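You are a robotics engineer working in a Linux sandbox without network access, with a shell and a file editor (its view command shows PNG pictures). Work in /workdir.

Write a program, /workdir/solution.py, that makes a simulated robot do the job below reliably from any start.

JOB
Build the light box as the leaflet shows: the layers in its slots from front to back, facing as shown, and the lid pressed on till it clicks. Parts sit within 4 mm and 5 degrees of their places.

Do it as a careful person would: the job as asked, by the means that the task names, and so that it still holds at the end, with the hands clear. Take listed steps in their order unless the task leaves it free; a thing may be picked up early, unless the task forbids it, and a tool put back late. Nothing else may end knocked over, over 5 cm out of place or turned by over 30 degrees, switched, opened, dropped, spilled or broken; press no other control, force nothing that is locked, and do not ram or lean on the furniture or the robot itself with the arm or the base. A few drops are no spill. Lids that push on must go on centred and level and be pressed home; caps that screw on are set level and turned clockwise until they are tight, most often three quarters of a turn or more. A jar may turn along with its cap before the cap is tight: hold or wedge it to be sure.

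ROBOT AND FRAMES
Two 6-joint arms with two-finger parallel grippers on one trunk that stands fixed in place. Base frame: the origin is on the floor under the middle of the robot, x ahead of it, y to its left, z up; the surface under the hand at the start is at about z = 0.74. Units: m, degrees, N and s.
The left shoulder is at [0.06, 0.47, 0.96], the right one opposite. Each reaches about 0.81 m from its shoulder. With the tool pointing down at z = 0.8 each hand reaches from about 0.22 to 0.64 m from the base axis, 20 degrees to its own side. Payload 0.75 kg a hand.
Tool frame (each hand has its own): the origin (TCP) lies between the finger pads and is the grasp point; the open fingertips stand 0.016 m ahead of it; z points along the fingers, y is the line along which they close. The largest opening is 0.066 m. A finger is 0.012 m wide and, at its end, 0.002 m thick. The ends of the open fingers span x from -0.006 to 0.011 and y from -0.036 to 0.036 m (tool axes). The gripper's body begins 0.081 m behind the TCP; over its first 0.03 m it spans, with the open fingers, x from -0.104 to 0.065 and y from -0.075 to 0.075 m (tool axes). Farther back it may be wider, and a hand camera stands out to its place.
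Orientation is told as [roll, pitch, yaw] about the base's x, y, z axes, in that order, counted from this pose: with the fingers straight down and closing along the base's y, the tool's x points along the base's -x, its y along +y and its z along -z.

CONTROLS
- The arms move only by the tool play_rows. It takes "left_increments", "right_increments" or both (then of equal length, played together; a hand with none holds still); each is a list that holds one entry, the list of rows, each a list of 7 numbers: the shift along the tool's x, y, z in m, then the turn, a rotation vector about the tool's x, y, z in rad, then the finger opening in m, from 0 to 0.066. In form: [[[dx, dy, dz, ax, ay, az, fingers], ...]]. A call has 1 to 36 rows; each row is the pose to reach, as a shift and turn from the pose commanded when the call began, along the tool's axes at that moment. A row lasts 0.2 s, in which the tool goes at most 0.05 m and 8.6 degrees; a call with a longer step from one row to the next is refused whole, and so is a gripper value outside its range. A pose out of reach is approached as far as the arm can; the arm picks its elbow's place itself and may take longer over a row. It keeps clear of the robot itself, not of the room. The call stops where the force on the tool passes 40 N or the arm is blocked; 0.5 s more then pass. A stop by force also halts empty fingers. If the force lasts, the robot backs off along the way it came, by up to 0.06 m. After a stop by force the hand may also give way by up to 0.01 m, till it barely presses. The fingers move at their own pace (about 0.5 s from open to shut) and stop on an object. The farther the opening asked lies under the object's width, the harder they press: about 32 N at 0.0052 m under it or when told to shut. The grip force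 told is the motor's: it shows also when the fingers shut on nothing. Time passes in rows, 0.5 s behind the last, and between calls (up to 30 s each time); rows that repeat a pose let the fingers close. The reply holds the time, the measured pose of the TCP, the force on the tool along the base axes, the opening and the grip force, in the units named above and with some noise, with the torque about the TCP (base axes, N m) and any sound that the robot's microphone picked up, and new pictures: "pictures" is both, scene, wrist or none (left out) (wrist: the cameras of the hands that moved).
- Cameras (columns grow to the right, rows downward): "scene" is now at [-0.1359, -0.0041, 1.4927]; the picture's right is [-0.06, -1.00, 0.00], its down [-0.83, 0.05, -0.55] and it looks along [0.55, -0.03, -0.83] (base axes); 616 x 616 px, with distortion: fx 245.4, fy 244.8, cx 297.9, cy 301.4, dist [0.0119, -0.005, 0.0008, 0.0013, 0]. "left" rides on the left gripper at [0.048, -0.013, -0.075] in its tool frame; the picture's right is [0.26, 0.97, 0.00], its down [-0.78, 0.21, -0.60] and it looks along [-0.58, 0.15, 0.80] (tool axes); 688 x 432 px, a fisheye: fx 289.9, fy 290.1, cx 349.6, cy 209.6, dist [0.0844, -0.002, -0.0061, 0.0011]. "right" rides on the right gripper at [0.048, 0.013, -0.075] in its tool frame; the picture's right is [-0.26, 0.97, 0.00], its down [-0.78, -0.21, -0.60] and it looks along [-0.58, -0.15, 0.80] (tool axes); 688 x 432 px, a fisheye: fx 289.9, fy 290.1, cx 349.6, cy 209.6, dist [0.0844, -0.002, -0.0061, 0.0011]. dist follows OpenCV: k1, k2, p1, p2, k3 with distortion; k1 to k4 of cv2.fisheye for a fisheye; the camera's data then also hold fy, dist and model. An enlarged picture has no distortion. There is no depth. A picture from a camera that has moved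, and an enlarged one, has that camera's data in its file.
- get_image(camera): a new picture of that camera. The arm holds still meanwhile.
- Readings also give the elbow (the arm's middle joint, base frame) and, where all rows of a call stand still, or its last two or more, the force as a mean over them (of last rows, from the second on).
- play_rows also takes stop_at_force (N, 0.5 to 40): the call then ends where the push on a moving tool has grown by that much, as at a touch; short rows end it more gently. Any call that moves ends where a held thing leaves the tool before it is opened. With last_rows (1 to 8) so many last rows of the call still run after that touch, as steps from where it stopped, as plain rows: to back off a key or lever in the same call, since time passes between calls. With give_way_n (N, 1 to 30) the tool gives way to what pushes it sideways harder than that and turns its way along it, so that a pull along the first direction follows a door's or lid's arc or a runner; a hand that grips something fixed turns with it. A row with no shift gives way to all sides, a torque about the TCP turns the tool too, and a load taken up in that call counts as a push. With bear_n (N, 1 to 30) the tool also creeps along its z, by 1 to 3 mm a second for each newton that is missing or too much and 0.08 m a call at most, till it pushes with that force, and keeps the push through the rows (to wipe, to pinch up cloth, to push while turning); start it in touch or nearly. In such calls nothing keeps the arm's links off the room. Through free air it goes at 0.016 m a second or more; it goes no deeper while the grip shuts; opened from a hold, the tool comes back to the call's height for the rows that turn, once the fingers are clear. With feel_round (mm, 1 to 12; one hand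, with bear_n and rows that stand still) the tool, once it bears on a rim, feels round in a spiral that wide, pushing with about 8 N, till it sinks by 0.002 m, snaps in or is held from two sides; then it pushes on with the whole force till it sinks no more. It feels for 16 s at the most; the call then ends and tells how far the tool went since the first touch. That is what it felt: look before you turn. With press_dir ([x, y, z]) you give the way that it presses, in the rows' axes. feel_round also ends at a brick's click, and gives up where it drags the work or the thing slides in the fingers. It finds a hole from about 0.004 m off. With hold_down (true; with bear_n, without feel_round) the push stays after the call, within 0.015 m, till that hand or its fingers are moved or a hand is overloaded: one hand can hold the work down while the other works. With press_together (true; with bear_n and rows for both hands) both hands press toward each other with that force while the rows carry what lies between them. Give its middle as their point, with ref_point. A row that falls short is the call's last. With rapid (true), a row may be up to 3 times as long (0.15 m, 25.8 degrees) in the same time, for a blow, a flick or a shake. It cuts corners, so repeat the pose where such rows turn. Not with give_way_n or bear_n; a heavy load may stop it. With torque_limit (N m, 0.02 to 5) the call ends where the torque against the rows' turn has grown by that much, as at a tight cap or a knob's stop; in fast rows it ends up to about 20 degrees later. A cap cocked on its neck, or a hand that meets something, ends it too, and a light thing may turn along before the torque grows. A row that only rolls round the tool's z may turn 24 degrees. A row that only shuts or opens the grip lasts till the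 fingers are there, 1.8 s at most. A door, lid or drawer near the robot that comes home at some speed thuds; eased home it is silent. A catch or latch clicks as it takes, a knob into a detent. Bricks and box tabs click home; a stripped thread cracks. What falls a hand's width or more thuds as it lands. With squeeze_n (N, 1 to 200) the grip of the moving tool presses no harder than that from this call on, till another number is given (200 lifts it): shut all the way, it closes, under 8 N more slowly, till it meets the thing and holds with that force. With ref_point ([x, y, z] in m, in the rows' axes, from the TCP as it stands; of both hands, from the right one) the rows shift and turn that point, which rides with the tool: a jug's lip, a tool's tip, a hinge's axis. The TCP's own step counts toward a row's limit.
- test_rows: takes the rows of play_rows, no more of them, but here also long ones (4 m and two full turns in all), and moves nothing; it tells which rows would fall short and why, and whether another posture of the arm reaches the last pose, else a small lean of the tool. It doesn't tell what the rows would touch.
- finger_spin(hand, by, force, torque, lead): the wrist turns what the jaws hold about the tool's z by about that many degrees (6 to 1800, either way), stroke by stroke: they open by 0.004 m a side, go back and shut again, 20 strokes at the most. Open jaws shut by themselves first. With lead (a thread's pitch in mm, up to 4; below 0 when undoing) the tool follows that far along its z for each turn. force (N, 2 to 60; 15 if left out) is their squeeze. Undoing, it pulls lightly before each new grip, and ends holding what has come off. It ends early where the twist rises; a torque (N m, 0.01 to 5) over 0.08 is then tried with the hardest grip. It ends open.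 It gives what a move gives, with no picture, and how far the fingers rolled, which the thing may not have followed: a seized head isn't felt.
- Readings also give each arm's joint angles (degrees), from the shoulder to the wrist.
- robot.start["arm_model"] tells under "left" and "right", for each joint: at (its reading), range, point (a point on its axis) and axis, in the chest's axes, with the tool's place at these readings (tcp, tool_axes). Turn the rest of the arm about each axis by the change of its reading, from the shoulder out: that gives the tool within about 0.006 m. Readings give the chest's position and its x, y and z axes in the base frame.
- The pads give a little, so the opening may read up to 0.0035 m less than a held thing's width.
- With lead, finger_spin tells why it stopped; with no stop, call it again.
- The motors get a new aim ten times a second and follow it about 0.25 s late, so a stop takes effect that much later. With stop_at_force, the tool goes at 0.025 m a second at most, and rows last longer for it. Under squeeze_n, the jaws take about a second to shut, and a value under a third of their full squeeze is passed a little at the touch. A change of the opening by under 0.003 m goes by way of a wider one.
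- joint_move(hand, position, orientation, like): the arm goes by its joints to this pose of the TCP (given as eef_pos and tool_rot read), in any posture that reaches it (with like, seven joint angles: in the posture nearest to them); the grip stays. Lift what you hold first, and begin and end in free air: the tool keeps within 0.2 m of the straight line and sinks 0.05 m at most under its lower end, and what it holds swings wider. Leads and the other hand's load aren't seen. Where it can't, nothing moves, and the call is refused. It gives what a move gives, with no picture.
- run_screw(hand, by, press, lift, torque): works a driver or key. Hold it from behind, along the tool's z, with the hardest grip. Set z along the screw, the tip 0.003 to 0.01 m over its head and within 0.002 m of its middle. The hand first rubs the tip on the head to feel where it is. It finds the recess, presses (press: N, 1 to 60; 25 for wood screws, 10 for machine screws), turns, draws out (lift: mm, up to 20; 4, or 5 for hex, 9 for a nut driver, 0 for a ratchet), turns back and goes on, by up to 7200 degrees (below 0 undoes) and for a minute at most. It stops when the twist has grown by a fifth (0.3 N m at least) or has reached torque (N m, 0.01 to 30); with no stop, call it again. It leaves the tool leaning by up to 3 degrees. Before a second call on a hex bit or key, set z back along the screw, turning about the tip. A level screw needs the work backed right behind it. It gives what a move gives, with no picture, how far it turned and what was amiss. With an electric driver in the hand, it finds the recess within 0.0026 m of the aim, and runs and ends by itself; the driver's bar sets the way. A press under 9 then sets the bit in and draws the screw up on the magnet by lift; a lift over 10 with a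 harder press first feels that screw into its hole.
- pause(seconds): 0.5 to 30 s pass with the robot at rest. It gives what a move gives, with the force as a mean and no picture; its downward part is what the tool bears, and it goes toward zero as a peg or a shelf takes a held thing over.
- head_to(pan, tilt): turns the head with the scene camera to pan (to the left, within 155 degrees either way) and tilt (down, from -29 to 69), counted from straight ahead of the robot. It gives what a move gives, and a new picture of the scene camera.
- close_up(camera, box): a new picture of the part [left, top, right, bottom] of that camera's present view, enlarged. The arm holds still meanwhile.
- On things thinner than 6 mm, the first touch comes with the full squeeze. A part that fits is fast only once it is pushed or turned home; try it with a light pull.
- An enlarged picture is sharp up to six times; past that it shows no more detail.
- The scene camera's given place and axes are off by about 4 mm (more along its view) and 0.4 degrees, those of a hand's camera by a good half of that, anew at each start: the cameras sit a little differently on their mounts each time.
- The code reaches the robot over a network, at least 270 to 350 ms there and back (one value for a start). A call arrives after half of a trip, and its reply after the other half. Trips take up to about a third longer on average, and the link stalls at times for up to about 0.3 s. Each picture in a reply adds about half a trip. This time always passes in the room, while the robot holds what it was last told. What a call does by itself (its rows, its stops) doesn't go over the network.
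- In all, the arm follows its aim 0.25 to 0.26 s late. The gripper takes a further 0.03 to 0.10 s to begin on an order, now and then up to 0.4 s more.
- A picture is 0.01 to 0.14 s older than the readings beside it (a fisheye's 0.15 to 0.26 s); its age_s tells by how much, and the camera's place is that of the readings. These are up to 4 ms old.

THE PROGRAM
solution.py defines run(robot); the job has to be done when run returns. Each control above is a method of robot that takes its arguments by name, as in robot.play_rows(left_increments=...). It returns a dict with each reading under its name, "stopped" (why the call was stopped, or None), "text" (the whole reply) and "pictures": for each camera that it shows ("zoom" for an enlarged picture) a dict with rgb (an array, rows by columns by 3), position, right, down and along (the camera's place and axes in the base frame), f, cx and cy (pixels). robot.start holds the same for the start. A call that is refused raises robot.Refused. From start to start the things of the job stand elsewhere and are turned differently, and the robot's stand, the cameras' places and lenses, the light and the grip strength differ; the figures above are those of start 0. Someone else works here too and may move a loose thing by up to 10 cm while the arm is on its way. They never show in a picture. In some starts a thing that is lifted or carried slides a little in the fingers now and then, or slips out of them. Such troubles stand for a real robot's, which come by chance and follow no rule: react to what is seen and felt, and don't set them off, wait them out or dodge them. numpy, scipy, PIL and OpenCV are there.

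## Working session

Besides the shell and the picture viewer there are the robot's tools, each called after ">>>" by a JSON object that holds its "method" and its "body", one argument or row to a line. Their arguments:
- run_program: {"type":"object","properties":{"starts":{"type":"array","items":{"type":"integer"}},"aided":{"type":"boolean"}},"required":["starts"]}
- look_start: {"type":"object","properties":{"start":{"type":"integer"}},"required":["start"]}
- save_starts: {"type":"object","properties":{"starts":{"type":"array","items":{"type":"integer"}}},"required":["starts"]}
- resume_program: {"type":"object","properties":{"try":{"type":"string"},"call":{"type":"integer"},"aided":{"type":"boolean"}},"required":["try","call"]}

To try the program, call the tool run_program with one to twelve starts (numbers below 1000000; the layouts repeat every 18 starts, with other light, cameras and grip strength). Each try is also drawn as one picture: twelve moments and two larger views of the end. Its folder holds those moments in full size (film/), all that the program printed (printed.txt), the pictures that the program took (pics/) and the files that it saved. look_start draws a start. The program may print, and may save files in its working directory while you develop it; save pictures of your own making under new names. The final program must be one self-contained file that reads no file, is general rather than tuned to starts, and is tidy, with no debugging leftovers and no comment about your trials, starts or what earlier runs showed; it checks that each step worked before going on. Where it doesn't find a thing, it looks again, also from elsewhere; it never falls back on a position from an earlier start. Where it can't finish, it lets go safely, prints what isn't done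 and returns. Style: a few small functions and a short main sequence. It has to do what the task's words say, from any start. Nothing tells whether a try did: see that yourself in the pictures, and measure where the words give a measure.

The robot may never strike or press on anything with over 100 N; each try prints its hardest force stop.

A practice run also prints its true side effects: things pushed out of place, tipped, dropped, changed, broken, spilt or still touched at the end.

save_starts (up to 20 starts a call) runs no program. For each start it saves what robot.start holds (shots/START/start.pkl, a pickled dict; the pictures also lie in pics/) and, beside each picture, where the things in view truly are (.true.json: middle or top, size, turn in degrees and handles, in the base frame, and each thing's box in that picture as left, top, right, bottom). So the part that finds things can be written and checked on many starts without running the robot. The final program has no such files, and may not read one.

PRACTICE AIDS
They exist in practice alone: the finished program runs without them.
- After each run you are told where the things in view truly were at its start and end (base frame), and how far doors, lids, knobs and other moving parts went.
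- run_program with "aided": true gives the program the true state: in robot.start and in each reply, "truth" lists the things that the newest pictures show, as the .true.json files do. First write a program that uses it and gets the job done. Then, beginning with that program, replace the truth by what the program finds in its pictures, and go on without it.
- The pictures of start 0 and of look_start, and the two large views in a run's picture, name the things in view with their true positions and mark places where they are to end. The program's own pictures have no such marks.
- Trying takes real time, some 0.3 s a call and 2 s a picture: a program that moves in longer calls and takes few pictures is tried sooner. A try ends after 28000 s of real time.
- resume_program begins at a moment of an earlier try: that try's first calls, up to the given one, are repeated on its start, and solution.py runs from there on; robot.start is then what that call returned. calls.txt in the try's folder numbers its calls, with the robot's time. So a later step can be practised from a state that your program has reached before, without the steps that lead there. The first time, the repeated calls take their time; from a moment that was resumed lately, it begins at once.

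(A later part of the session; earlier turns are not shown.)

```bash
        half = np.clip(self.lens["f"] * radius / depth, size.min() / 12, size.min() / 2)
        middle = np.array([x, y]) * self.lens["f"] / depth + (self.lens["cx"], self.lens["cy"])
        middle = np.clip(middle, half, size - half)
        box = np.r_[middle - half, middle + half].astype(int).tolist()
        return View(self.robot.close_up(camera="scene", box=box)["pictures"]["zoom"], self.head)

    def hand_view(self, arm):
        height, width = self.robot.start["pictures"][arm.name]["rgb"].shape[:2]
        box = [(width - height) // 2, 0, (width + height) // 2, height]
        return View(self.robot.close_up(camera=arm.name, box=box)["pictures"]["zoom"], arm.camera)

    def sight(self, arm, doubt=1.0):
        """Finds where a hand truly is from what its camera sees."""
        view, before = self.hand_view(arm), arm.hand.offset
        fixed = [thing for thing in self.things if thing.parent is not arm.hand]
        results = []
        for arm.hand.offset, scale in ((before, doubt), (before, 1.5), (np.eye(4), 1.5), (np.eye(4), 0.8)):
            spread = scale * np.array([5, 5, 5, 2, 2, 2])
            results.append((orient(arm.hand, view, fixed, self.scene, arm.hand.T, spread), arm.hand.offset))
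            if results[-1][0] > FOUND + 0.05:
                break
        quality, arm.hand.offset = max(results, key=lambda result: result[0])
        note_sight(self, arm, view, [r[0] for r in results], before)  # dev
        if quality < FOUND - 0.1:
            arm.hand.offset = before
            raise Trouble(f"the {arm.name} hand's camera does not show what was expected")
        return view

    def locate(self, thing, view=None):
        """Finds the frame or the lid where it was, or else anywhere on or beside the board."""
        before = thing.T
        view = view or self.head_view(apply(before, (0, 0, 50)), 170)
        quality = track(thing, [view], self.scene, STANDING)
        note("locate", thing.name, quality, gap(before, thing.T), thing=thing, views=[view], bench=self)  # dev
        if quality < FOUND and not self.look_for(thing):
            thing.T = before
            raise Trouble(f"the {thing.name} was not found")

    def look_for(self, thing, scene=None):
        scene = scene or self.scene
        for x, z, half_x in ((0, 0, 170), (-440, -BOARD_THICKNESS, 130), (440, -BOARD_THICKNESS, 130)):
            middle = self.board.T @ shift(x, 20, z)
            yaws = range(0, 360 if thing is self.frame else 180, 5)
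            search(thing, self.head_view(apply(middle, (0, 0, 40)), 270), scene,
                   [middle @ turn("z", yaw) for yaw in yaws], grid(middle, half_x, 200), STANDING)
            if track(thing, [self.head_view(apply(thing.T, (0, 0, 50)), 170)], scene, STANDING) > FOUND:
                return True
        return False

    def rise(self, arm, height=235):
        """Lifts a hand straight up till it is clear of everything on the board."""
        missing = height - gap(self.board.T, arm.hand.T)[2]
        if missing > 10:
            arm.move(shift(z=missing) @ arm.hand.T)
        if not arm.aim_known:
            arm.jump(arm.aim)

    def rest(self, arm):
        """Takes a hand out of the head camera's view and the other arm's way."""
        goal = self.board.T @ grasp(330 * arm.side, -70, 270, 90 + 70 * arm.side, 15)
        if np.linalg.norm(gap(goal, arm.hand.T)[:3]) > 30:
            self.rise(arm)
            arm.swing(goal)


def find_board(bench):
    """Finds the board and levels the head camera by it."""
    guess = shift(470, 40, 748) @ turn("z", -90)
    for pan, tilt in ((4, 48), (-8, 42), (16, 54)):
        bench.turn_head(pan, tilt)
        search(bench.board, bench.head_view(guess[:3, 3], 600), [bench.board],
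               [guess @ turn("z", yaw) for yaw in range(-30, 31, 2)], grid(guess, 280, 160, 7), (6, 6, 6, 0.4, 0.4, 1))
        view = bench.head_view(apply(bench.board.T, (0, 0, 30)), 400)
        if find_layers(bench, view):
            level = shift(*bench.board.T[:3, 3]) @ turn("z", gap(np.eye(4), bench.board.T)[5])
            bench.head.T = level @ inv(bench.board.T) @ bench.head.T
            bench.board.T = level
            return
    raise Trouble("the board with its nine layers was not found")


def find_layers(bench, view):
    """Tells by colour which layer stands in which groove, then fits each of them."""
    board, layers = bench.board, bench.layers
    scene = [board] + layers
    grooves = [shift(x, y) for x, ys in RACKS.items() for y in ys]
    rim = np.linspace((-50, 0, 97), (50, 0, 97), 15)
    rims = [[view.sample(view.project(apply(board.T @ groove @ turn("x", lean), rim))) for lean in (-3, -1.5, 0, 1.5, 3)]
            for groove in grooves]
    cost = [np.median(unlike(rims, layer.colour), 2).min(1) for layer in layers]
    for layer, k in zip(layers, linear_sum_assignment(cost)[1]):
        layer.parent, layer.offset, layer.groove = board, grooves[k], grooves[k]
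    views = [view] + [bench.head_view(apply(board.T, (x, 0, 50)), 190) for x in RACKS]
    for spread in ((3, 3, 3, 0.3, 0.3, 0.4), (2, 2, 2, 0.3, 0.3, 0.3)):
        board.T = fit(scene, views, scene, board.T, spread)[0] @ board.T
        qualities = [track(layer, views, scene, IN_GROOVE) for layer in layers]
    note("layers", np.array(qualities), views=views, bench=bench)  # dev
    return min(qualities) > FOUND


def survey(bench):
    """Clears the view, finds all things and checks each hand's camera against its fingers."""
    for arm in bench.arms:
        arm.jump(shift(*arm.shoulder) @ grasp(240, 0, 110, 45 * arm.side, 10))
    find_board(bench)
    known = [bench.board] + bench.layers
    for thing in (bench.frame, bench.lid):
        known = known + [thing]
        if not (bench.look_for(thing, known) or bench.look_for(thing, known)):
            raise Trouble(f"the {thing.name} was not found")
    for arm in bench.arms:
        bench.rest(arm)
        fingers = finger_outline(arm.hand, arm.width, arm.camera.offset[:3, 3])
        before = arm.camera.offset
        if orient(arm.camera, bench.hand_view(arm), [fingers], [], arm.camera.T, (2, 2, 3, 0.1, 0.1, 0.2)) < FOUND:
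            arm.camera.offset = before
        note("mount", arm.name, gap(before, arm.camera.offset))  # dev
        bench.sight(arm, 1.5)


E
cat > src/p5_steps.py <<'E'
# ---------------------------------------------------------------- taking and setting down

def take(bench, arm, thing, grip, opening, widths, look):
    """Brings the open fingers over a thing, looks again, closes them on it and checks the hold."""
    for other in bench.arms:
        if other is not arm:
            bench.rest(other)
    bench.rise(arm)
    arm.opening = opening
    arm.hand.reshape(hand_boxes(opening))
    planned = thing.T
    above = shift(z=max(60, 200 - gap(bench.board.T, planned @ grip)[2]))
    arm.swing(above @ planned @ grip)
    for height, doubt in ((35, 1.0), (12, 0.5)):
        look()
        if np.abs(gap(planned, thing.T)).max() > 12:
            raise Trouble(f"the {thing.name} has been moved")
        bench.sight(arm, doubt)
        arm.move(shift(z=height) @ thing.T @ grip, step=12)
    arm.settle(arm.hand, thing.T @ grip, [(3, 0, 8)], (1.5, 1.5, 1.5))
    arm.fingers(0)
    note("took", thing.name, arm.width, gap(thing.T @ grip, arm.hand.T), thing=thing)  # dev
    thing.attach(arm.hand)
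    arm.held, arm.unloaded = thing, arm.sag.copy()
    if not widths[0] < arm.width < widths[1]:
        release(arm, None, opening)
        raise Trouble(f"the fingers missed the {thing.name}")


def release(arm, onto, opening):
    """Opens the fingers and draws them up off the thing."""
    arm.held.attach(onto)
    arm.held = None
    arm.fingers(opening)
    arm.move(shift(z=35) @ arm.hand.T, step=6)


def set_down(bench, arm, goal, opening):
    """Lowers the held frame or lid till it stands, and lets go."""
    thing = arm.held
    arm.carry(shift(z=4) @ goal, step=8, free=False)
    arm.sag = arm.unloaded
    arm.carry(goal, step=2, free=False)
    v = gap(goal, thing.T)
    thing.T = goal @ twist(v * (1, 1, 0, 0, 0, 1))
    release(arm, None, opening)
    bench.rise(arm)


def easiest(options):
    """Of (arm, tool poses, handicap, result) the result that strains its arm least."""
    rated = [(max(map(arm.strain, poses)), handicap, result) for arm, poses, handicap, result in options]
    return min(rated, key=lambda entry: entry[0] ** 2 + entry[1] + 9 * (entry[0] > 1))[::2]


# ---------------------------------------------------------------- making room

def layer_grasp(bench, layer, frame_pose):
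    """The strain and the (arm, grip) with which a layer is best taken to its slot."""
    seat = frame_pose @ layer.seat
    stations = (layer.T, layer.T @ shift(z=120), seat, seat @ shift(z=120))
    grips = [(arm, tilt, grasp(layer.tab, 0, 109, 90 + 90 * arm.side, tilt))
             for arm in bench.arms for tilt in (22, 30, 38, 46)]
    return easiest((arm, [T @ grip for T in stations], (tilt / 50) ** 2, (arm, grip)) for arm, tilt, grip in grips)


def work_spot(bench):
    """The pose at the front of the lane between the racks in which the frame is easiest to fill."""
    spots = [(abs(yaw) / 150, bench.board.T @ shift(x, -78 + abs(yaw) / 2) @ turn("z", yaw))
             for yaw in (-20, -10, 0, 10, 20) for x in np.linspace(-1, 1, 3) * (32 - 0.7 * abs(yaw))]
    return min(spots, key=lambda s: s[0] + max(layer_grasp(bench, layer, s[1])[0] for layer in bench.layers))[1]


def lid_grasp(bench, goals):
    """The strain and the (arm, grip, goal) with which the lid is best taken to one of some poses."""
    lid, up = bench.lid.T, shift(z=130)
    grips = [(tilt, grasp(0, 0, LID_TOP + 11, yaw, tilt)) for yaw in range(0, 360, 30) for tilt in (0, 12, 24, 36)]
    return easiest((arm, [T @ grip for T in (lid, up @ lid, goal, shift(z=30) @ goal)], tilt / 40, (arm, grip, goal))
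                   for arm in bench.arms for tilt, grip in grips for goal in goals)


def lift_lid(bench, goals):
    """Takes the lid by its knob and carries it above one of some poses, just over the layers."""
    lid = bench.lid
    strain, (arm, grip, goal) = lid_grasp(bench, goals)
    note("lid grasp", arm.name, strain, gap(np.eye(4), grip))  # dev
    if strain > 1.15:
        raise Trouble("the lid is out of reach")
    take(bench, arm, lid, grip, 50, (18, 30), lambda: bench.locate(lid))
    arm.carry(shift(z=25) @ lid.T, step=8)
    arm.carry(shift(z=152 - gap(bench.board.T, lid.T)[2]) @ lid.T)
    arm.carry(shift(z=152 - gap(bench.board.T, goal)[2]) @ goal)
    return arm, goal


def set_lid_aside(bench, spot):
    """Puts the lid on the table beside the board, by the arm that is nearer to the work."""
    bench.locate(bench.lid)
    if abs(gap(bench.board.T, bench.lid.T)[0]) > 300:
        return
    side = min(bench.arms, key=lambda arm: np.linalg.norm(arm.shoulder - spot[:3, 3])).side
    goals = [bench.board.T @ shift(425 * side, -40, -BOARD_THICKNESS) @ turn("z", yaw) for yaw in (90, -90, 60, -120, 120, -60)]
    arm, goal = lift_lid(bench, goals)
    arm.carry(shift(z=25) @ goal)
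    set_down(bench, arm, goal, 50)
    bench.locate(bench.lid)


def frame_routes(bench, spot):
    """Ways for the frame to the spot: to the middle of the lane, round either way, then across."""
    frame = bench.frame.T
    x, y = gap(bench.board.T, spot)[:2]
    yaw = gap(frame, spot)[5]
    middle = pose(frame[:3, :3], apply(bench.board.T, (x if abs(yaw) < 15 else 0, y, 0)))
    for angle in (yaw, yaw - 360 * np.sign(yaw)):
        turning = [middle @ turn("z", a) for a in np.linspace(0, angle, int(abs(angle) / 12) + 2)[1:]]
        yield [frame] + between(frame, middle, 25) + turning + between(turning[-1], spot, 25)


def touches(bench, tool, opening):
    """Whether a hand in this pose would come near any layer."""
    points = apply(tool, Thing("hand", hand_boxes(opening)).edges[:, 0])
    return any(layer.contains(apply(inv(layer.T), points), 6).any() for layer in bench.layers)


def shift_frame(bench, spot):
    """Takes the frame by a wall and moves it as far toward the spot as one hold allows."""
    walls = [(0, 50, 0), (0, -49, 0), (72, 0, 90), (-72, 0, 90)]
    plans = []
    for route, arm, (x, y, yaw), flip, tilt in itertools.product(frame_routes(bench, spot), bench.arms, walls,
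                                                                 (0, 180), (0, 15, 30, 42)):
        grip = grasp(x, y, FRAME_TOP - 13, yaw + flip, tilt)
        strains = list(itertools.takewhile(lambda s: s < 1, (arm.strain(T @ grip) for T in route)))
        if len(strains) > 1:
            cost = len(route) - len(strains) + max(strains) ** 2 + tilt / 60 + 0.3 * (y < 0)
            plans.append((cost, arm, grip, route[1:len(strains)]))
    for cost, arm, grip, route in sorted(plans, key=lambda plan: plan[0]):
        if not any(touches(bench, T @ grip, 36) for T in (bench.frame.T, route[-1])):
            note("frame plan", arm.name, cost, gap(np.eye(4), grip), len(route))  # dev
            take(bench, arm, bench.frame, grip, 36, (1, 20), lambda: bench.locate(bench.frame))
            arm.carry(shift(z=12) @ bench.frame.T, step=4)
            arm.carry(*(shift(z=10) @ T for T in route), step=13, free=False)
            return set_down(bench, arm, route[-1], 36)
    raise Trouble("the frame is out of reach")


def bring_frame(bench, spot):
    for _ in range(5):
        bench.locate(bench.frame)
        if (np.abs(gap(spot, bench.frame.T)) < (12, 12, 5, 3, 3, 6)).all():
            return
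        shift_frame(bench, spot)
    raise Trouble("the frame did not get to the front of the board")


# ---------------------------------------------------------------- building

CORNERS = np.array([(-69, 0, 0), (69, 0, 0)])


def watch(bench, arm, doubt):
    """Measures the frame, the hand and what it holds, with the head's camera and the hand's."""
    frame, held = bench.frame, arm.held
    views = [bench.head_view(apply(frame.T, (0, 0, 115)), 170)]
    bench.locate(frame, views[0])
    views.append(bench.sight(arm, doubt))
    before = held.offset  # dev
    quality = track(held, views, bench.scene, IN_FINGERS, inv(held.offset))
    note("held", held.name, quality, gap(inv(before), inv(held.offset)), "in frame", gap(frame.T, held.T), thing=held, views=views, bench=bench)  # dev
    if quality < FOUND - 0.1:
        raise Trouble(f"the {held.name} is not in the fingers as it was")


def enter_slot(bench, arm, layer):
    """Lines the layer up over its slot and lowers it a little; tells whether both corners went in."""
    def at(height):
        return bench.frame.T @ layer.seat @ shift(z=FRAME_TOP - FRAME_FLOOR + height)

    arm.carry(at(9), step=6)
    watch(bench, arm, 0.4)
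    arm.settle(layer, at(6), CORNERS, (1.5, 1.5, 3))
    arm.settle(layer, at(2), CORNERS, (1.5, 2, 2), tries=4)
    arm.carry(at(-12), step=2.5, free=False)
    watch(bench, arm, 0.4)
    corners = apply(inv(at(0)) @ layer.T, CORNERS)
    note("entered", corners.ravel())  # dev
    return np.abs(corners[:, 1]).max() < 4 and corners[:, 2].max() < -4


def insert(bench, layer):
    """Takes a layer by its tab and slides it down its slot."""
    frame = bench.frame

    def look():
        view = bench.head_view(apply(layer.T, (0, 0, 70)), 150)
        if track(layer, [view], bench.scene, IN_GROOVE) < FOUND:
            raise Trouble(f"the {layer.name} is not where it was")

    strain, (arm, grip) = layer_grasp(bench, layer, frame.T)
    note("=== layer", layer.name, arm.name, strain, np.degrees(np.arccos(-grip[2, 2])))  # dev
    take(bench, arm, layer, grip, 26, (0.15, 6), look)
    arm.carry(layer.T @ shift(z=25), step=5, free=False)
    over = frame.T @ layer.seat @ shift(z=LAYER_HEIGHT + 14)
    arm.carry(shift(z=over[2, 3] - layer.T[2, 3]) @ layer.T)
    arm.carry(over)
    watch(bench, arm, 1.0)
    for _ in range(4):
        if enter_slot(bench, arm, layer):
            break
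        arm.carry(shift(z=25) @ layer.T, step=5)
    else:
        raise Trouble(f"the {layer.name} did not go into its slot")
    for height in (70, 45, 20, 5):
        arm.carry(frame.T @ layer.seat @ shift(z=height), step=5, free=False)
        note("slide", gap(frame.T @ layer.seat, layer.T), arm.reply[arm.name + "_contact_force"])  # dev
        if height == 45:
            watch(bench, arm, 0.4)
    release(arm, frame, 9)
    layer.offset = layer.seat
    views = [bench.head_view(apply(frame.T, (0, 0, 80)), 150)]
    bench.locate(frame, views[0])
    views.append(bench.sight(arm, 0.6))
    quality = track(layer, views, bench.scene, (1, 2, 2, 0.3, 0.5, 0.5))
    note("seated", layer.name, quality, gap(layer.seat, layer.offset), thing=layer, views=views, bench=bench)  # dev


def close_lid(bench):
    lid, frame = bench.lid, bench.frame
    for arm in bench.arms:
        bench.rest(arm)
    bench.locate(lid)
    arm, goal = lift_lid(bench, [frame.T @ shift(z=LID_SEAT) @ turn("z", yaw) for yaw in (0, 180)])
    watch(bench, arm, 1.0)


def run(robot):
    bench = Bench(robot)
    dev_start(bench)  # dev
    survey(bench)
    spot = work_spot(bench)
    note("spot", gap(bench.board.T, spot))  # dev
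    set_lid_aside(bench, spot)
    bring_frame(bench, spot)
    for layer in bench.layers:
        insert(bench, layer)
    close_lid(bench)
E
cat > src/dev.py <<'E'


# ======== development hooks
import pickle, time, os
np.set_printoptions(precision=1, suppress=True, linewidth=220)
DEV = dict(truth={}, calls=0, moves=[], sights=[], n=0, clock=0)
def _short(n):
    w = n.split()
    return w[0] if w[0] in [k.split()[0] for k in LAYERS] else w[-1]
def draw(view, bench):
    im = np.uint8(view.rgb[..., ::-1]).copy()
    for t in bench.things:
        for u in view.project(seen_edges(t, view, bench.scene)[0]):
            cv2.circle(im, tuple(int(a) for a in u * 16), 12, (255, 255, 0) if t.colour is None else (0, 0, 255), -1, cv2.LINE_AA, 4)
    return im
def note(*a, thing=None, views=(), bench=None):
    a = [round(float(x), 2) if isinstance(x, (float, np.floating)) else x for x in a]
    if thing is not None and _short(thing.name) in DEV['truth']:
        t = DEV['truth'][_short(thing.name)]
        c = apply(thing.T, (0, 0, {'frame': 60, 'lid': 25, 'board': 3}.get(thing.name, 59.5)))
        a += ['| est-true', c - np.array(t['centre']) * 1000, 'yaw', round(np.degrees(np.arctan2(thing.T[1, 0], thing.T[0, 0])), 1), t['yaw'], 'tilt', t['tilt']]
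    for k, v in enumerate(views):
        os.makedirs('ov', exist_ok=True)
        cv2.imwrite('ov/%04d_%s%d.jpg' % (DEV['calls'], a[0], k), draw(v, bench), [1, 88])
    print('[%d]' % DEV['calls'], *a)
def note_move(arm, start, last, now):
    DEV['moves'].append((DEV['calls'], arm.name, start, last, now, arm.sag.copy(), arm.way.copy(), arm.held and arm.held.name))
def note_sight(bench, arm, view, q, before):
    DEV['sights'].append((DEV['calls'], arm.name, arm.joints(arm.reading.T), arm.reading.T, arm.hand.offset, max(q), arm.held and arm.held.name))
    note('sight', arm.name, [round(x, 2) for x in q], gap(np.eye(4), arm.hand.offset), 'change', gap(before, arm.hand.offset), views=[view], bench=bench)
class Spy:
    def __init__(s, r): s._r = r; s.start = r.start; s.Refused = r.Refused
    def __getattr__(s, n):
        if n.startswith('_'): raise AttributeError(n)
        def f(**k):
            r = getattr(s._r, n)(**k)
            DEV['calls'] += 1
            for t in r.get('truth') or []: DEV['truth'][_short(t['name'])] = t
            known = ('clock', 'left_', 'right_', 'chest', 'head pan', 'left joints', 'right joints', 'pictures')
            extra = [l for l in r['text'].split('\n') if l and not l.startswith(known) and 'it has an f, cx' not in l]
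            if extra or r['stopped']: print('[%d] !!' % DEV['calls'], n, r['stopped'], extra)
            return r
        return f
def dev_start(bench):
    DEV['bench'] = bench
def snapshot(tag):
    b = DEV['bench']; r = b.robot
    b.robot = None
    for a in b.arms: a.robot = None
    os.makedirs('snap', exist_ok=True)
    objs = [b, b.head] + b.scene + b.arms + [a.camera for a in b.arms] + [a.reading for a in b.arms]
    class P(pickle.Pickler):
        def persistent_id(s, o):
            for i, x in enumerate(objs):
                if x is o: return i
    P(open('snap/%04d.pkl' % DEV['calls'], 'wb')).dump([o.__dict__ for o in objs])
    print('[%d] snapshot' % DEV['calls'], tag)
    b.robot = r
    for a in b.arms: a.robot = r
def restore(robot, path, start):
    class R: pass
    r = R(); r.start = pickle.load(open('/workdir/shots/%d/start.pkl' % (start % 18), 'rb'))
    b = Bench(r)
    objs = [b, b.head] + b.scene + b.arms + [a.camera for a in b.arms] + [a.reading for a in b.arms]
    class U(pickle.Unpickler):
        def persistent_load(s, i): return objs[i]
    for o, d in zip(objs, U(open(path, 'rb')).load()):
        if o in b.things:
            for k in ('edges', 'low', 'high'): d.pop(k)
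        o.__dict__.update(d)
    if robot is not None: robot.start = r.start
    b.robot = robot
    for a in b.arms: a.robot = robot
    DEV['bench'] = b; DEV['calls'] = int(os.path.basename(path)[:4])
    return b
def _wrap(name):
    f = globals()[name]
    def g(*a, **k):
        snapshot(name); return f(*a, **k)
    globals()[name] = g
for _n in ('set_lid_aside', 'shift_frame', 'insert', 'close_lid'): _wrap(_n)
_run = run
def run(robot):
    t0 = time.time()
    try: (globals().get('experiment') or _run)(Spy(robot))
    finally:
        pickle.dump({k: DEV[k] for k in ('moves', 'sights')}, open('dev.pkl', 'wb'))
        print('real %d s, cpu %d s' % (time.time() - t0, time.process_time()))
        print((' ' * 200 + '\n') * 14)
E
cat > build.sh <<'E'
#!/bin/bash
# ./build.sh final | ./build.sh dev [experiment.py]
cd /workdir
if [ "$1" = final ]; then cat src/p?_*.py | grep -v '# dev$' > solution.py; else cat src/p?_*.py src/dev.py $2 > solution.py; fi
python3 -m py_compile solution.py && wc -l solution.py
E
chmod +x build.sh; ./build.sh dev
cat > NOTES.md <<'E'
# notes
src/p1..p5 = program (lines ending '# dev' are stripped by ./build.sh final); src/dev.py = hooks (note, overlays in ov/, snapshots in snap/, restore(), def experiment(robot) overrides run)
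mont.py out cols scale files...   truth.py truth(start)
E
```

```text
965 solution.py
```

>>> {"method": "run_program", "body": {
  "starts": [6],
  "aided": true
}}

```text
start 6: the program ran to its end; ended at 568 s after 397 calls; force stops 0; side effects: light lid is still touched; picture: runs/009_start6/film.png
truly, at the start (base frame, m): oak light box frame middle [0.492, 0.06, 0.808], turned -90.0 degrees; clear front pane middle [0.432, 0.275, 0.807], turned -90.0 degrees; black card layer middle [0.506, -0.155, 0.807], turned -90.0 degrees; blue card layer middle [0.532, 0.275, 0.807], turned -90.0 degrees; purple card layer middle [0.407, -0.155, 0.807], turned -90.0 degrees; pink card layer middle [0.332, 0.275, 0.807], turned -90.0 degrees; orange card layer middle [0.482, 0.275, 0.807], turned -90.0 degrees; yellow card layer middle [0.456, -0.155, 0.807], turned -90.0 degrees; white diffuser sheet middle [0.356, -0.155, 0.807], turned -90.0 degrees; green lamp panel middle [0.38, 0.275, 0.808], turned -90.0 degrees; oak light box lid middle [0.343, 0.06, 0.773], turned -90.0 degrees; card layer board middle [0.43, 0.06, 0.751], turned -90.0 degrees; light box leaflet middle [0.723, 0.169, 0.873], turned -84.0 degrees
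truly, at the end (base frame, m): oak light box frame middle [0.358, 0.06, 0.808], turned -87.0 degrees; clear front pane middle [0.316, 0.059, 0.823], turned -87.0 degrees; black card layer middle [0.326, 0.059, 0.823], turned -87.0 degrees; blue card layer middle [0.337, 0.06, 0.823], turned -87.0 degrees; purple card layer middle [0.347, 0.06, 0.823], turned -87.0 degrees; pink card layer middle [0.358, 0.06, 0.823], turned -87.0 degrees; orange card layer middle [0.368, 0.06, 0.823], turned -87.0 degrees; yellow card layer middle [0.378, 0.062, 0.823], turned -87.0 degrees; white diffuser sheet middle [0.389, 0.063, 0.823], turned -87.0 degrees; green lamp panel middle [0.398, 0.062, 0.823], turned -87.0 degrees; oak light box lid middle [0.356, 0.143, 0.926], turned 71.0 degrees; card layer board middle [0.43, 0.06, 0.751], turned -90.0 degrees; light box leaflet middle [0.723, 0.169, 0.873], turned -84.0 degrees
```

```bash
cd /workdir && wc -l src/*.py && cat build.sh && cat src/p1_models.py src/p2_vision.py
```

```text
   47 src/base0.py
   89 src/dev.py
   15 src/kin0.py
  204 src/p1_models.py
  161 src/p2_vision.py
  118 src/p3_arm.py
  147 src/p4_bench.py
  246 src/p5_steps.py
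  139 src/vis0.py
 1166 total
#!/bin/bash
# ./build.sh final | ./build.sh dev [experiment.py]
cd /workdir
if [ "$1" = final ]; then cat src/p?_*.py | grep -v '# dev$' > solution.py; else cat src/p?_*.py src/dev.py $2 > solution.py; fi
python3 -m py_compile solution.py && wc -l solution.py
"""Builds the sunset light box.

The lid is set aside and the frame is drawn to the front of the board, where both arms reach it.
The layers are slid into their slots in the leaflet's order, then the lid is pressed on.
Things are located by fitting their edges in the pictures; the same fit corrects the hands' poses.

Lengths are in mm and angles in degrees. A thing's own axes, seen from its front: x to the right,
y to the back, z up from its foot.
"""
import itertools

import cv2
import numpy as np
from scipy.ndimage import gaussian_filter1d, maximum_filter1d
from scipy.optimize import linear_sum_assignment
from scipy.spatial.transform import Rotation

# The leaflet's layers from front to back: colour, middle of the tab, lower rim of the window.
LAYERS = {
    "clear pane": ((126, 116, 76), -45, 10),
    "black layer": ((33, 31, 31), 15, 65),
    "blue layer": ((39, 51, 97), -15, 45),
    "purple layer": ((76, 49, 104), 45, 55),
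    "pink layer": ((142, 69, 92), -45, 65),
    "orange layer": ((157, 87, 35), 15, None),
    "yellow layer": ((153, 124, 43), -15, None),
    "white diffuser": ((148, 146, 140), 45, None),
    "green lamp panel": ((38, 75, 45), -45, None),
}
SLOT_PITCH, FRAME_FLOOR, FRAME_TOP = 10.25, 14, 120
LAYER_HEIGHT, LID_TOP, LID_SEAT = 119, 31, 108
RACKS = {-215: (-100, -50, 0, 50, 100), 215: (-75, -25, 25, 75)}
BOARD_THICKNESS = 8


class Trouble(Exception):
    """A step did not work."""


# ---------------------------------------------------------------- poses

def pose(R, p):
    T = np.eye(4)
    T[:3, :3], T[:3, 3] = R, p
    return T


def shift(x=0, y=0, z=0):
    return pose(np.eye(3), (x, y, z))


def turn(axes, angles):
    return pose(Rotation.from_euler(axes, angles, degrees=True).as_matrix(), 0)


def twist(v):
    return pose(Rotation.from_rotvec(v[3:], degrees=True).as_matrix(), v[:3])


def inv(T):
    return pose(T[:3, :3].T, -T[:3, :3].T @ T[:3, 3])


def gap(A, B):
    """Shift and rotation vector from pose A to pose B, in A's axes."""
    D = inv(A) @ B
    return np.r_[D[:3, 3], Rotation.from_matrix(D[:3, :3]).as_rotvec(degrees=True)]


def apply(T, points):
    return np.asarray(points) @ T[:3, :3].T + T[:3, 3]


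def between(A, B, step, angle=4.5):
    """Evenly spaced poses that lead from A to B."""
    v = gap(A, B)
    count = int(max(np.linalg.norm(v[:3]) / step, np.linalg.norm(v[3:]) / angle)) + 1
    return [A @ twist(v * (k + 1) / count) for k in range(count)]


def grasp(x, y, z, yaw, tilt):
    """Tool pose with the pads' ends at a point, leaning by tilt in the upright plane of yaw."""
    return shift(x, y, z) @ turn("ZY", (yaw, 180 - tilt)) @ shift(-3, 0, -8)


class Body:
    """Something with a pose T, which may ride on another body."""

    def __init__(self, parent=None, offset=np.eye(4)):
        self.parent, self.offset = parent, offset

    @property
    def T(self):
        return self.offset if self.parent is None else self.parent.T @ self.offset

    @T.setter
    def T(self, T):
        self.offset = twist(gap(np.eye(4) if self.parent is None else self.parent.T, T))

    def attach(self, parent):
        T = self.T
        self.parent = parent
        self.T = T


# ---------------------------------------------------------------- shapes

class Thing(Body):
    """A union of boxes (x0, x1, y0, y1, z0, z1), with sample points along its outer edges."""

    def __init__(self, name, boxes, colour=None):
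        super().__init__()
        self.name, self.colour = name, colour
        self.reshape(boxes)

    def reshape(self, boxes):
        boxes = np.reshape(boxes, (-1, 3, 2))
        self.low, self.high = boxes.min(2), boxes.max(2)
        rows = []
        for low, size in zip(self.low, self.high - self.low):
            for axis, a, b in itertools.product(np.flatnonzero(size > 5), (0, 1), (0, 1)):
                along, u, v = np.roll(np.eye(3), -axis, 0)
                count = int(1.7 * size[axis] ** 0.5) - 2
                rows += [(low + size * (along * (k + 0.7) / (count + 0.4) + u * a + v * b),
                          along, u * (2 * a - 1), v * (2 * b - 1)) for k in range(count)]
        p, _, u, v = np.swapaxes(rows, 0, 1)
        buried = [self.contains(p + 0.3 * side) for side in (u + v, u - v, v - u)]
        self.edges = np.array(rows)[~np.any(buried, 0)]

    def contains(self, points, margin=0):
        points = points[:, None]
        return ((points > self.low - margin) & (points < self.high + margin)).all(2).any(1)

    def hides(self, points, eye):
        back = inv(self.T)
        points = apply(back, points)[:, None]
        ray = apply(back, eye) - points + 1e-6
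        a, b = (self.low - points) / ray, (self.high - points) / ray
        near, far = np.minimum(a, b).max(2), np.maximum(a, b).min(2)
        return ((near < far) & (far > 0) & (far < 1)).any(1)


def frame_boxes():
    boxes = [(-89.8, 89.8, -59.5, 59.5, 0, 13.5), (-70, 70, 48.3, 51.5, 13.5, 119.6),
             (-70, 70, -51.5, -47, 107.6, 119.6), (-70, 70, -51.5, -47, 13.5, 22)]
    for s in (-1, 1):
        boxes += [(70 * s, 72.7 * s, -51.5, 51.5, 13.5, 114), (72.7 * s, 79.6 * s, -51.5, 51.5, 13.5, 119.6),
                  (60 * s, 70 * s, -51.5, -47, 22, 107.6)]
        for y in (np.arange(8) - 3.5) * SLOT_PITCH:
            boxes += [(64 * s, 70 * s, y - 3.7, y + 3.7, 13.5, 113), (64 * s, 70 * s, y - 0.5, y + 0.5, 118, 120)]
    return boxes


def layer_boxes(tab, sill):
    if sill is None:
        parts = [(-69, 69, 0, 102)]
    else:
        parts = [(-69, 69, 0, sill), (-69, -58, sill, 92), (58, 69, sill, 92), (-69, 69, 92, 102)]
    return [(x0, x1, -0.8, 0.8, z0, z1) for x0, x1, z0, z1 in parts + [(tab - 12, tab + 12, 102, LAYER_HEIGHT)]]


def lid_boxes():
    return [(-85.8, 85.8, -57.7, 57.7, 0, LID_TOP)]


def board_boxes():
    boxes = [(-310, 310, -149.6, 149.6, -BOARD_THICKNESS, 0)]
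    for x, grooves in RACKS.items():
        cuts = [grooves[0] - 18.8] + [y + side for y in grooves for side in (-2.2, 2.2)] + [grooves[-1] + 18.8]
        boxes += [(x - 75, x + 75, y0, y1, 0, 14) for y0, y1 in zip(cuts[::2], cuts[1::2])]
    return boxes


def hand_boxes(opening):
    boxes = [(-25, 30, -75, 75, -120, -81), (-120, -25, -25, 25, -150, -81), (30, 65, -30, 30, -110, -81),
             (-30, 30, -30, 30, -200, -120)]
    for s in (-1, 1):
        y = s * opening / 2
        boxes += [(-5, 12, y, y + 8 * s, 0, 17), (-9, 16, y, y + 16 * s, -20, 0),
                  (-14, 20, y, y + 30 * s, -40, -20), (-18, 22, y, y + 42 * s, -81, -40)]
    return boxes


def finger_outline(hand, opening, eye):
    """The two straight edges of each finger that the hand's camera at eye sees against the room."""
    fingers, rows = Thing("fingers", hand_boxes(opening), (30, 30, 30)), []
    lines = [((15.1, 12.9, -15), (8.7, 0.2, 16), (1, 0, 1)), ((0.5, -0.8, 16), (-12.3, 0.5, -35), (-1, -1, 0))]
    for side, line in itertools.product((-1, 1), lines):
        a, b, out = np.multiply(line, (1, side, 1))
        for p in np.linspace(a, b, 34)[2:-2] + (0, side * opening / 2, 0):
            rows.append((p, (b - a) / np.linalg.norm(b - a), out + eye - p, out + p - eye))
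    fingers.parent, fingers.edges = hand, np.array(rows)
    return fingers


class Layer(Thing):
    def __init__(self, name):
        colour, self.tab, sill = LAYERS[name]
        super().__init__(name, layer_boxes(self.tab, sill), colour)
        if sill and sill > 10:
            self.edges = self.edges[np.abs(self.edges[:, 0, 2] - sill) > 0.1]
        self.seat = shift(0, (list(LAYERS).index(name) - 4) * SLOT_PITCH, FRAME_FLOOR)


# ---------------------------------------------------------------- vision

class View(Body):
    """An enlarged (undistorted) picture, posed like the camera that took it."""

    def __init__(self, picture, camera):
        super().__init__(camera)
        self.f, self.centre = picture["f"], np.array([picture["cx"], picture["cy"]])
        self.rgb = cv2.GaussianBlur(np.float32(picture["rgb"]), (0, 0), 0.7)

    def project(self, points):
        q = apply(inv(self.T), points)
        return self.centre + self.f * q[..., :2] / np.maximum(q[..., 2:], 1)

    def shows(self, points):
        uv = self.project(points)
        return ((uv > 4) & (uv < np.array(self.rgb.shape[1::-1]) - 5)).all(-1)

    def sample(self, uv):
        grid = np.float32(uv).reshape(len(uv), -1, 2)
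        colours = cv2.remap(self.rgb, grid, None, cv2.INTER_LINEAR, borderMode=cv2.BORDER_REPLICATE)
        return colours.reshape(*uv.shape[:-1], 3)


def unlike(rgb, colour):
    """Distance between colours that makes little of brightness."""
    d = np.log(np.add(rgb, 12.0) / np.add(colour, 12.0))
    return np.linalg.norm(d - 0.85 * d.mean(-1, keepdims=True), axis=-1)


def seen_edges(thing, view, scene):
    """The thing's edge points in view, with their outward normals in the picture."""
    T, eye = thing.T, view.T[:3, 3]
    p, along, u, v = np.swapaxes(thing.edges @ T[:3, :3].T, 0, 1)
    p = p + T[:3, 3]
    ray = (eye - p) / np.linalg.norm(eye - p, axis=1, keepdims=True)
    a, b = (ray * u).sum(1) > 0, (ray * v).sum(1) > 0
    keep = (a | b if thing.colour is None else a ^ b) & (np.abs((ray * along).sum(1)) < 0.97) & view.shows(p)
    for other in scene:
        lifted = p + 0.5 * (u + v) + (0, 0, other is not thing)
        keep[keep] = ~other.hides(lifted[keep], eye)
    p, along, out = p[keep], along[keep], (u + v)[keep]
    normal = (view.project(p + 0.1 * along) - view.project(p))[:, ::-1] * (1, -1)
    inward = ((view.project(p + 0.1 * out) - view.project(p)) * normal).sum(1) < 0
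    return p, normal * (np.where(inward, -1, 1) / np.linalg.norm(normal, axis=1))[:, None]


def edge_profiles(view, uv, normal, reach, colour):
    """Places and strengths of the picture's edges along each normal."""
    steps = np.arange(-reach - 3, reach + 4)
    line = uv[:, None] + normal[:, None] * steps[:, None]
    band = np.mean([view.sample(line + normal[:, None, ::-1] * (k, -k)) for k in (-3, -1.5, 0, 1.5, 3)], 0)
    slope = np.linalg.norm(band[:, 3:-1] - band[:, 1:-3], axis=2)
    before, here, after = slope[:, :-2], slope[:, 1:-1], slope[:, 2:]
    contrast = (here / (np.linalg.norm(band[:, 3:-3], axis=2) + 40) / 0.05) ** 2
    strength = contrast / (1 + contrast) * ((here > before) & (here >= after))
    if colour is not None:
        d = unlike(band, colour)
        inside, outside = d[:, :-6], d[:, 6:]
        strength *= np.where(inside < outside, 1, 0.1) * np.exp(-np.maximum(inside - 0.3, 0) ** 2 / 0.15)
    place = steps[3:-3] + np.clip(0.5 * (after - before) / np.maximum(2 * here - before - after, 1e-6), -0.5, 0.5)
    return place, strength


def best_match(J, place, strength, blur):
    """The unit-variance x for which the pixel shifts J x put most points on edges; and how well each sits."""
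    random = np.random.default_rng(0)
    reach, some = place.shape[1] // 2, random.permutation(len(J))[:500]
    table = gaussian_filter1d(maximum_filter1d(strength[some], int(blur) | 1, 1), 0.7 * blur, 1)
    x = 1.2 * random.normal(size=(4000, 6))
    cells = np.clip(x @ J[some].T + reach + 0.5, 0, 2 * reach).astype(int)
    votes = table[np.arange(len(some)), cells].sum(1)
    x = np.vstack([np.zeros(6), x[np.argsort(-votes)[:min(reach, 30)]]])
    top = np.argsort(-strength, 1)[:, :min(3 + reach // 6, 10)]
    place, strength = np.take_along_axis(place, top, 1), np.take_along_axis(strength, top, 1)
    for rows, widths in ((some, np.geomspace(blur, 1.5, 14)), (slice(None), (1.5, 1.2, 1, 1, 1))):
        for width in widths:
            miss = np.float32(place[rows] - (x @ J[rows].T)[..., None])
            match = strength[rows] * np.exp(miss ** 2 * np.float32(-0.5 / width ** 2))
            miss, match = np.take_along_axis(miss, match.argmax(2)[..., None], 2)[..., 0], match.max(2)
            trust = 0.3 * match / width ** 2
            H = (J[rows].T * trust[:, None]) @ J[rows] + np.eye(6)
            x = x + np.linalg.solve(H, ((trust * miss) @ J[rows] - x)[..., None])[..., 0]
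        best = np.argmax(match.sum(1) - 0.5 * (x ** 2).sum(1))
        x, match = x[[best]], match[best]
    return x[0], match


def fit(things, views, scene, about, spread):
    """The common motion that lays the things' edges on the pictures', and the share that then matches.

    spread is the expected error of their pose: three shifts and three turns in the axes of about.
    """
    seen = [(t, v, *seen_edges(t, v, scene)) for t in things for v in views]
    seen = [entry for entry in seen if len(entry[2])]
    if sum(len(entry[2]) for entry in seen) < 10:
        return np.eye(4), 0.0
    nudges = [about @ twist(d / 100) @ inv(about) for d in np.diag(spread)]
    J = 100 * np.vstack([np.stack([((v.project(apply(N, p)) - v.project(p)) * normal).sum(1) for N in nudges], 1)
                         for _, v, p, normal in seen])
    size = np.percentile(np.linalg.norm(J, axis=1), 65)
    reach = int(np.clip(3.5 * size, 6, 90))
    profiles = [edge_profiles(v, v.project(p), normal, reach, t.colour) for t, v, p, normal in seen]
    x, match = best_match(J, *map(np.vstack, zip(*profiles)), max(2.0, 0.3 * size))
    return about @ twist(x * spread) @ inv(about), float(match.mean())


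def track(thing, views, scene, spread, about=np.eye(4)):
    """Corrects a thing's pose from pictures; about is in the thing's axes."""
    for scale in (1, 0.4):
        motion, quality = fit([thing], views, scene, thing.T @ about, np.multiply(spread, scale))
        thing.T = motion @ thing.T
    return quality


def orient(carrier, view, things, scene, about, spread):
    """Corrects the pose of what carries a camera from the known things in its picture."""
    for scale in (1, 0.3):
        motion, quality = fit(things, [view], scene, about, np.multiply(spread, scale))
        carrier.T = inv(motion) @ carrier.T
    return quality


def edge_maps(view, blur):
    """For twelve directions, how much nearer each pixel is to such an edge than to others."""
    dx, dy = (cv2.Sobel(view.rgb, cv2.CV_32F, *order) / 4 for order in ((1, 0), (0, 1)))
    slope = np.sqrt((dx ** 2 + dy ** 2).sum(2)) / (np.linalg.norm(view.rgb, axis=2) + 40)
    angle = 0.5 * np.arctan2(2 * (dx * dy).sum(2), (dx ** 2 - dy ** 2).sum(2))
    strength = slope ** 2 / (slope ** 2 + 0.07 ** 2)
    disc = cv2.getStructuringElement(cv2.MORPH_ELLIPSE, (int(blur) | 1,) * 2)
    maps = np.array([cv2.GaussianBlur(cv2.dilate(cv2.blur(strength * np.cos(angle - k * np.pi / 12) ** 24, (3, 3)), disc),
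                                      (0, 0), blur / 2) for k in range(12)])
    return maps - 0.7 * maps.mean(0)


def search(thing, view, scene, poses, offsets, spread):
    """Tries a thing in all poses at all offsets and leaves it where it fits the picture best."""
    maps = edge_maps(view, 6 * view.f / np.linalg.norm(gap(view.T, poses[0])[:3]))
    guesses = []
    for thing.T in poses:
        p, normal = seen_edges(thing, view, [thing])
        if len(p):
            p, normal = p[::len(p) // 150 + 1], normal[::len(p) // 150 + 1]
            direction = np.round(np.arctan2(normal[:, 1], normal[:, 0]) * 12 / np.pi).astype(int) % 12
            uv = np.clip(view.project(p + offsets[:, None]) + 0.5, 0, np.array(maps.shape[:0:-1]) - 1).astype(int)
            votes = maps[direction, uv[..., 1], uv[..., 0]].mean(1)
            guesses.append((votes.max(), shift(*offsets[votes.argmax()]) @ thing.T))
    results = [(0.0, poses[0])]
    for _, thing.T in sorted(guesses, key=lambda guess: -guess[0])[:8]:
        results.append((track(thing, [view], scene, spread), thing.T))
    quality, thing.T = max(results, key=lambda result: result[0])
    note("search", thing.name, [round(r[0], 2) for r in results], thing=thing)  # dev
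    return quality


def grid(T, half_x, half_y, step=6):
    """Offsets that cover a rectangle in the xy plane of a pose."""
    cells = itertools.product(np.arange(-half_x, half_x + 1, step), np.arange(-half_y, half_y + 1, step), [0])
    return np.array(list(cells)) @ T[:3, :3].T
```

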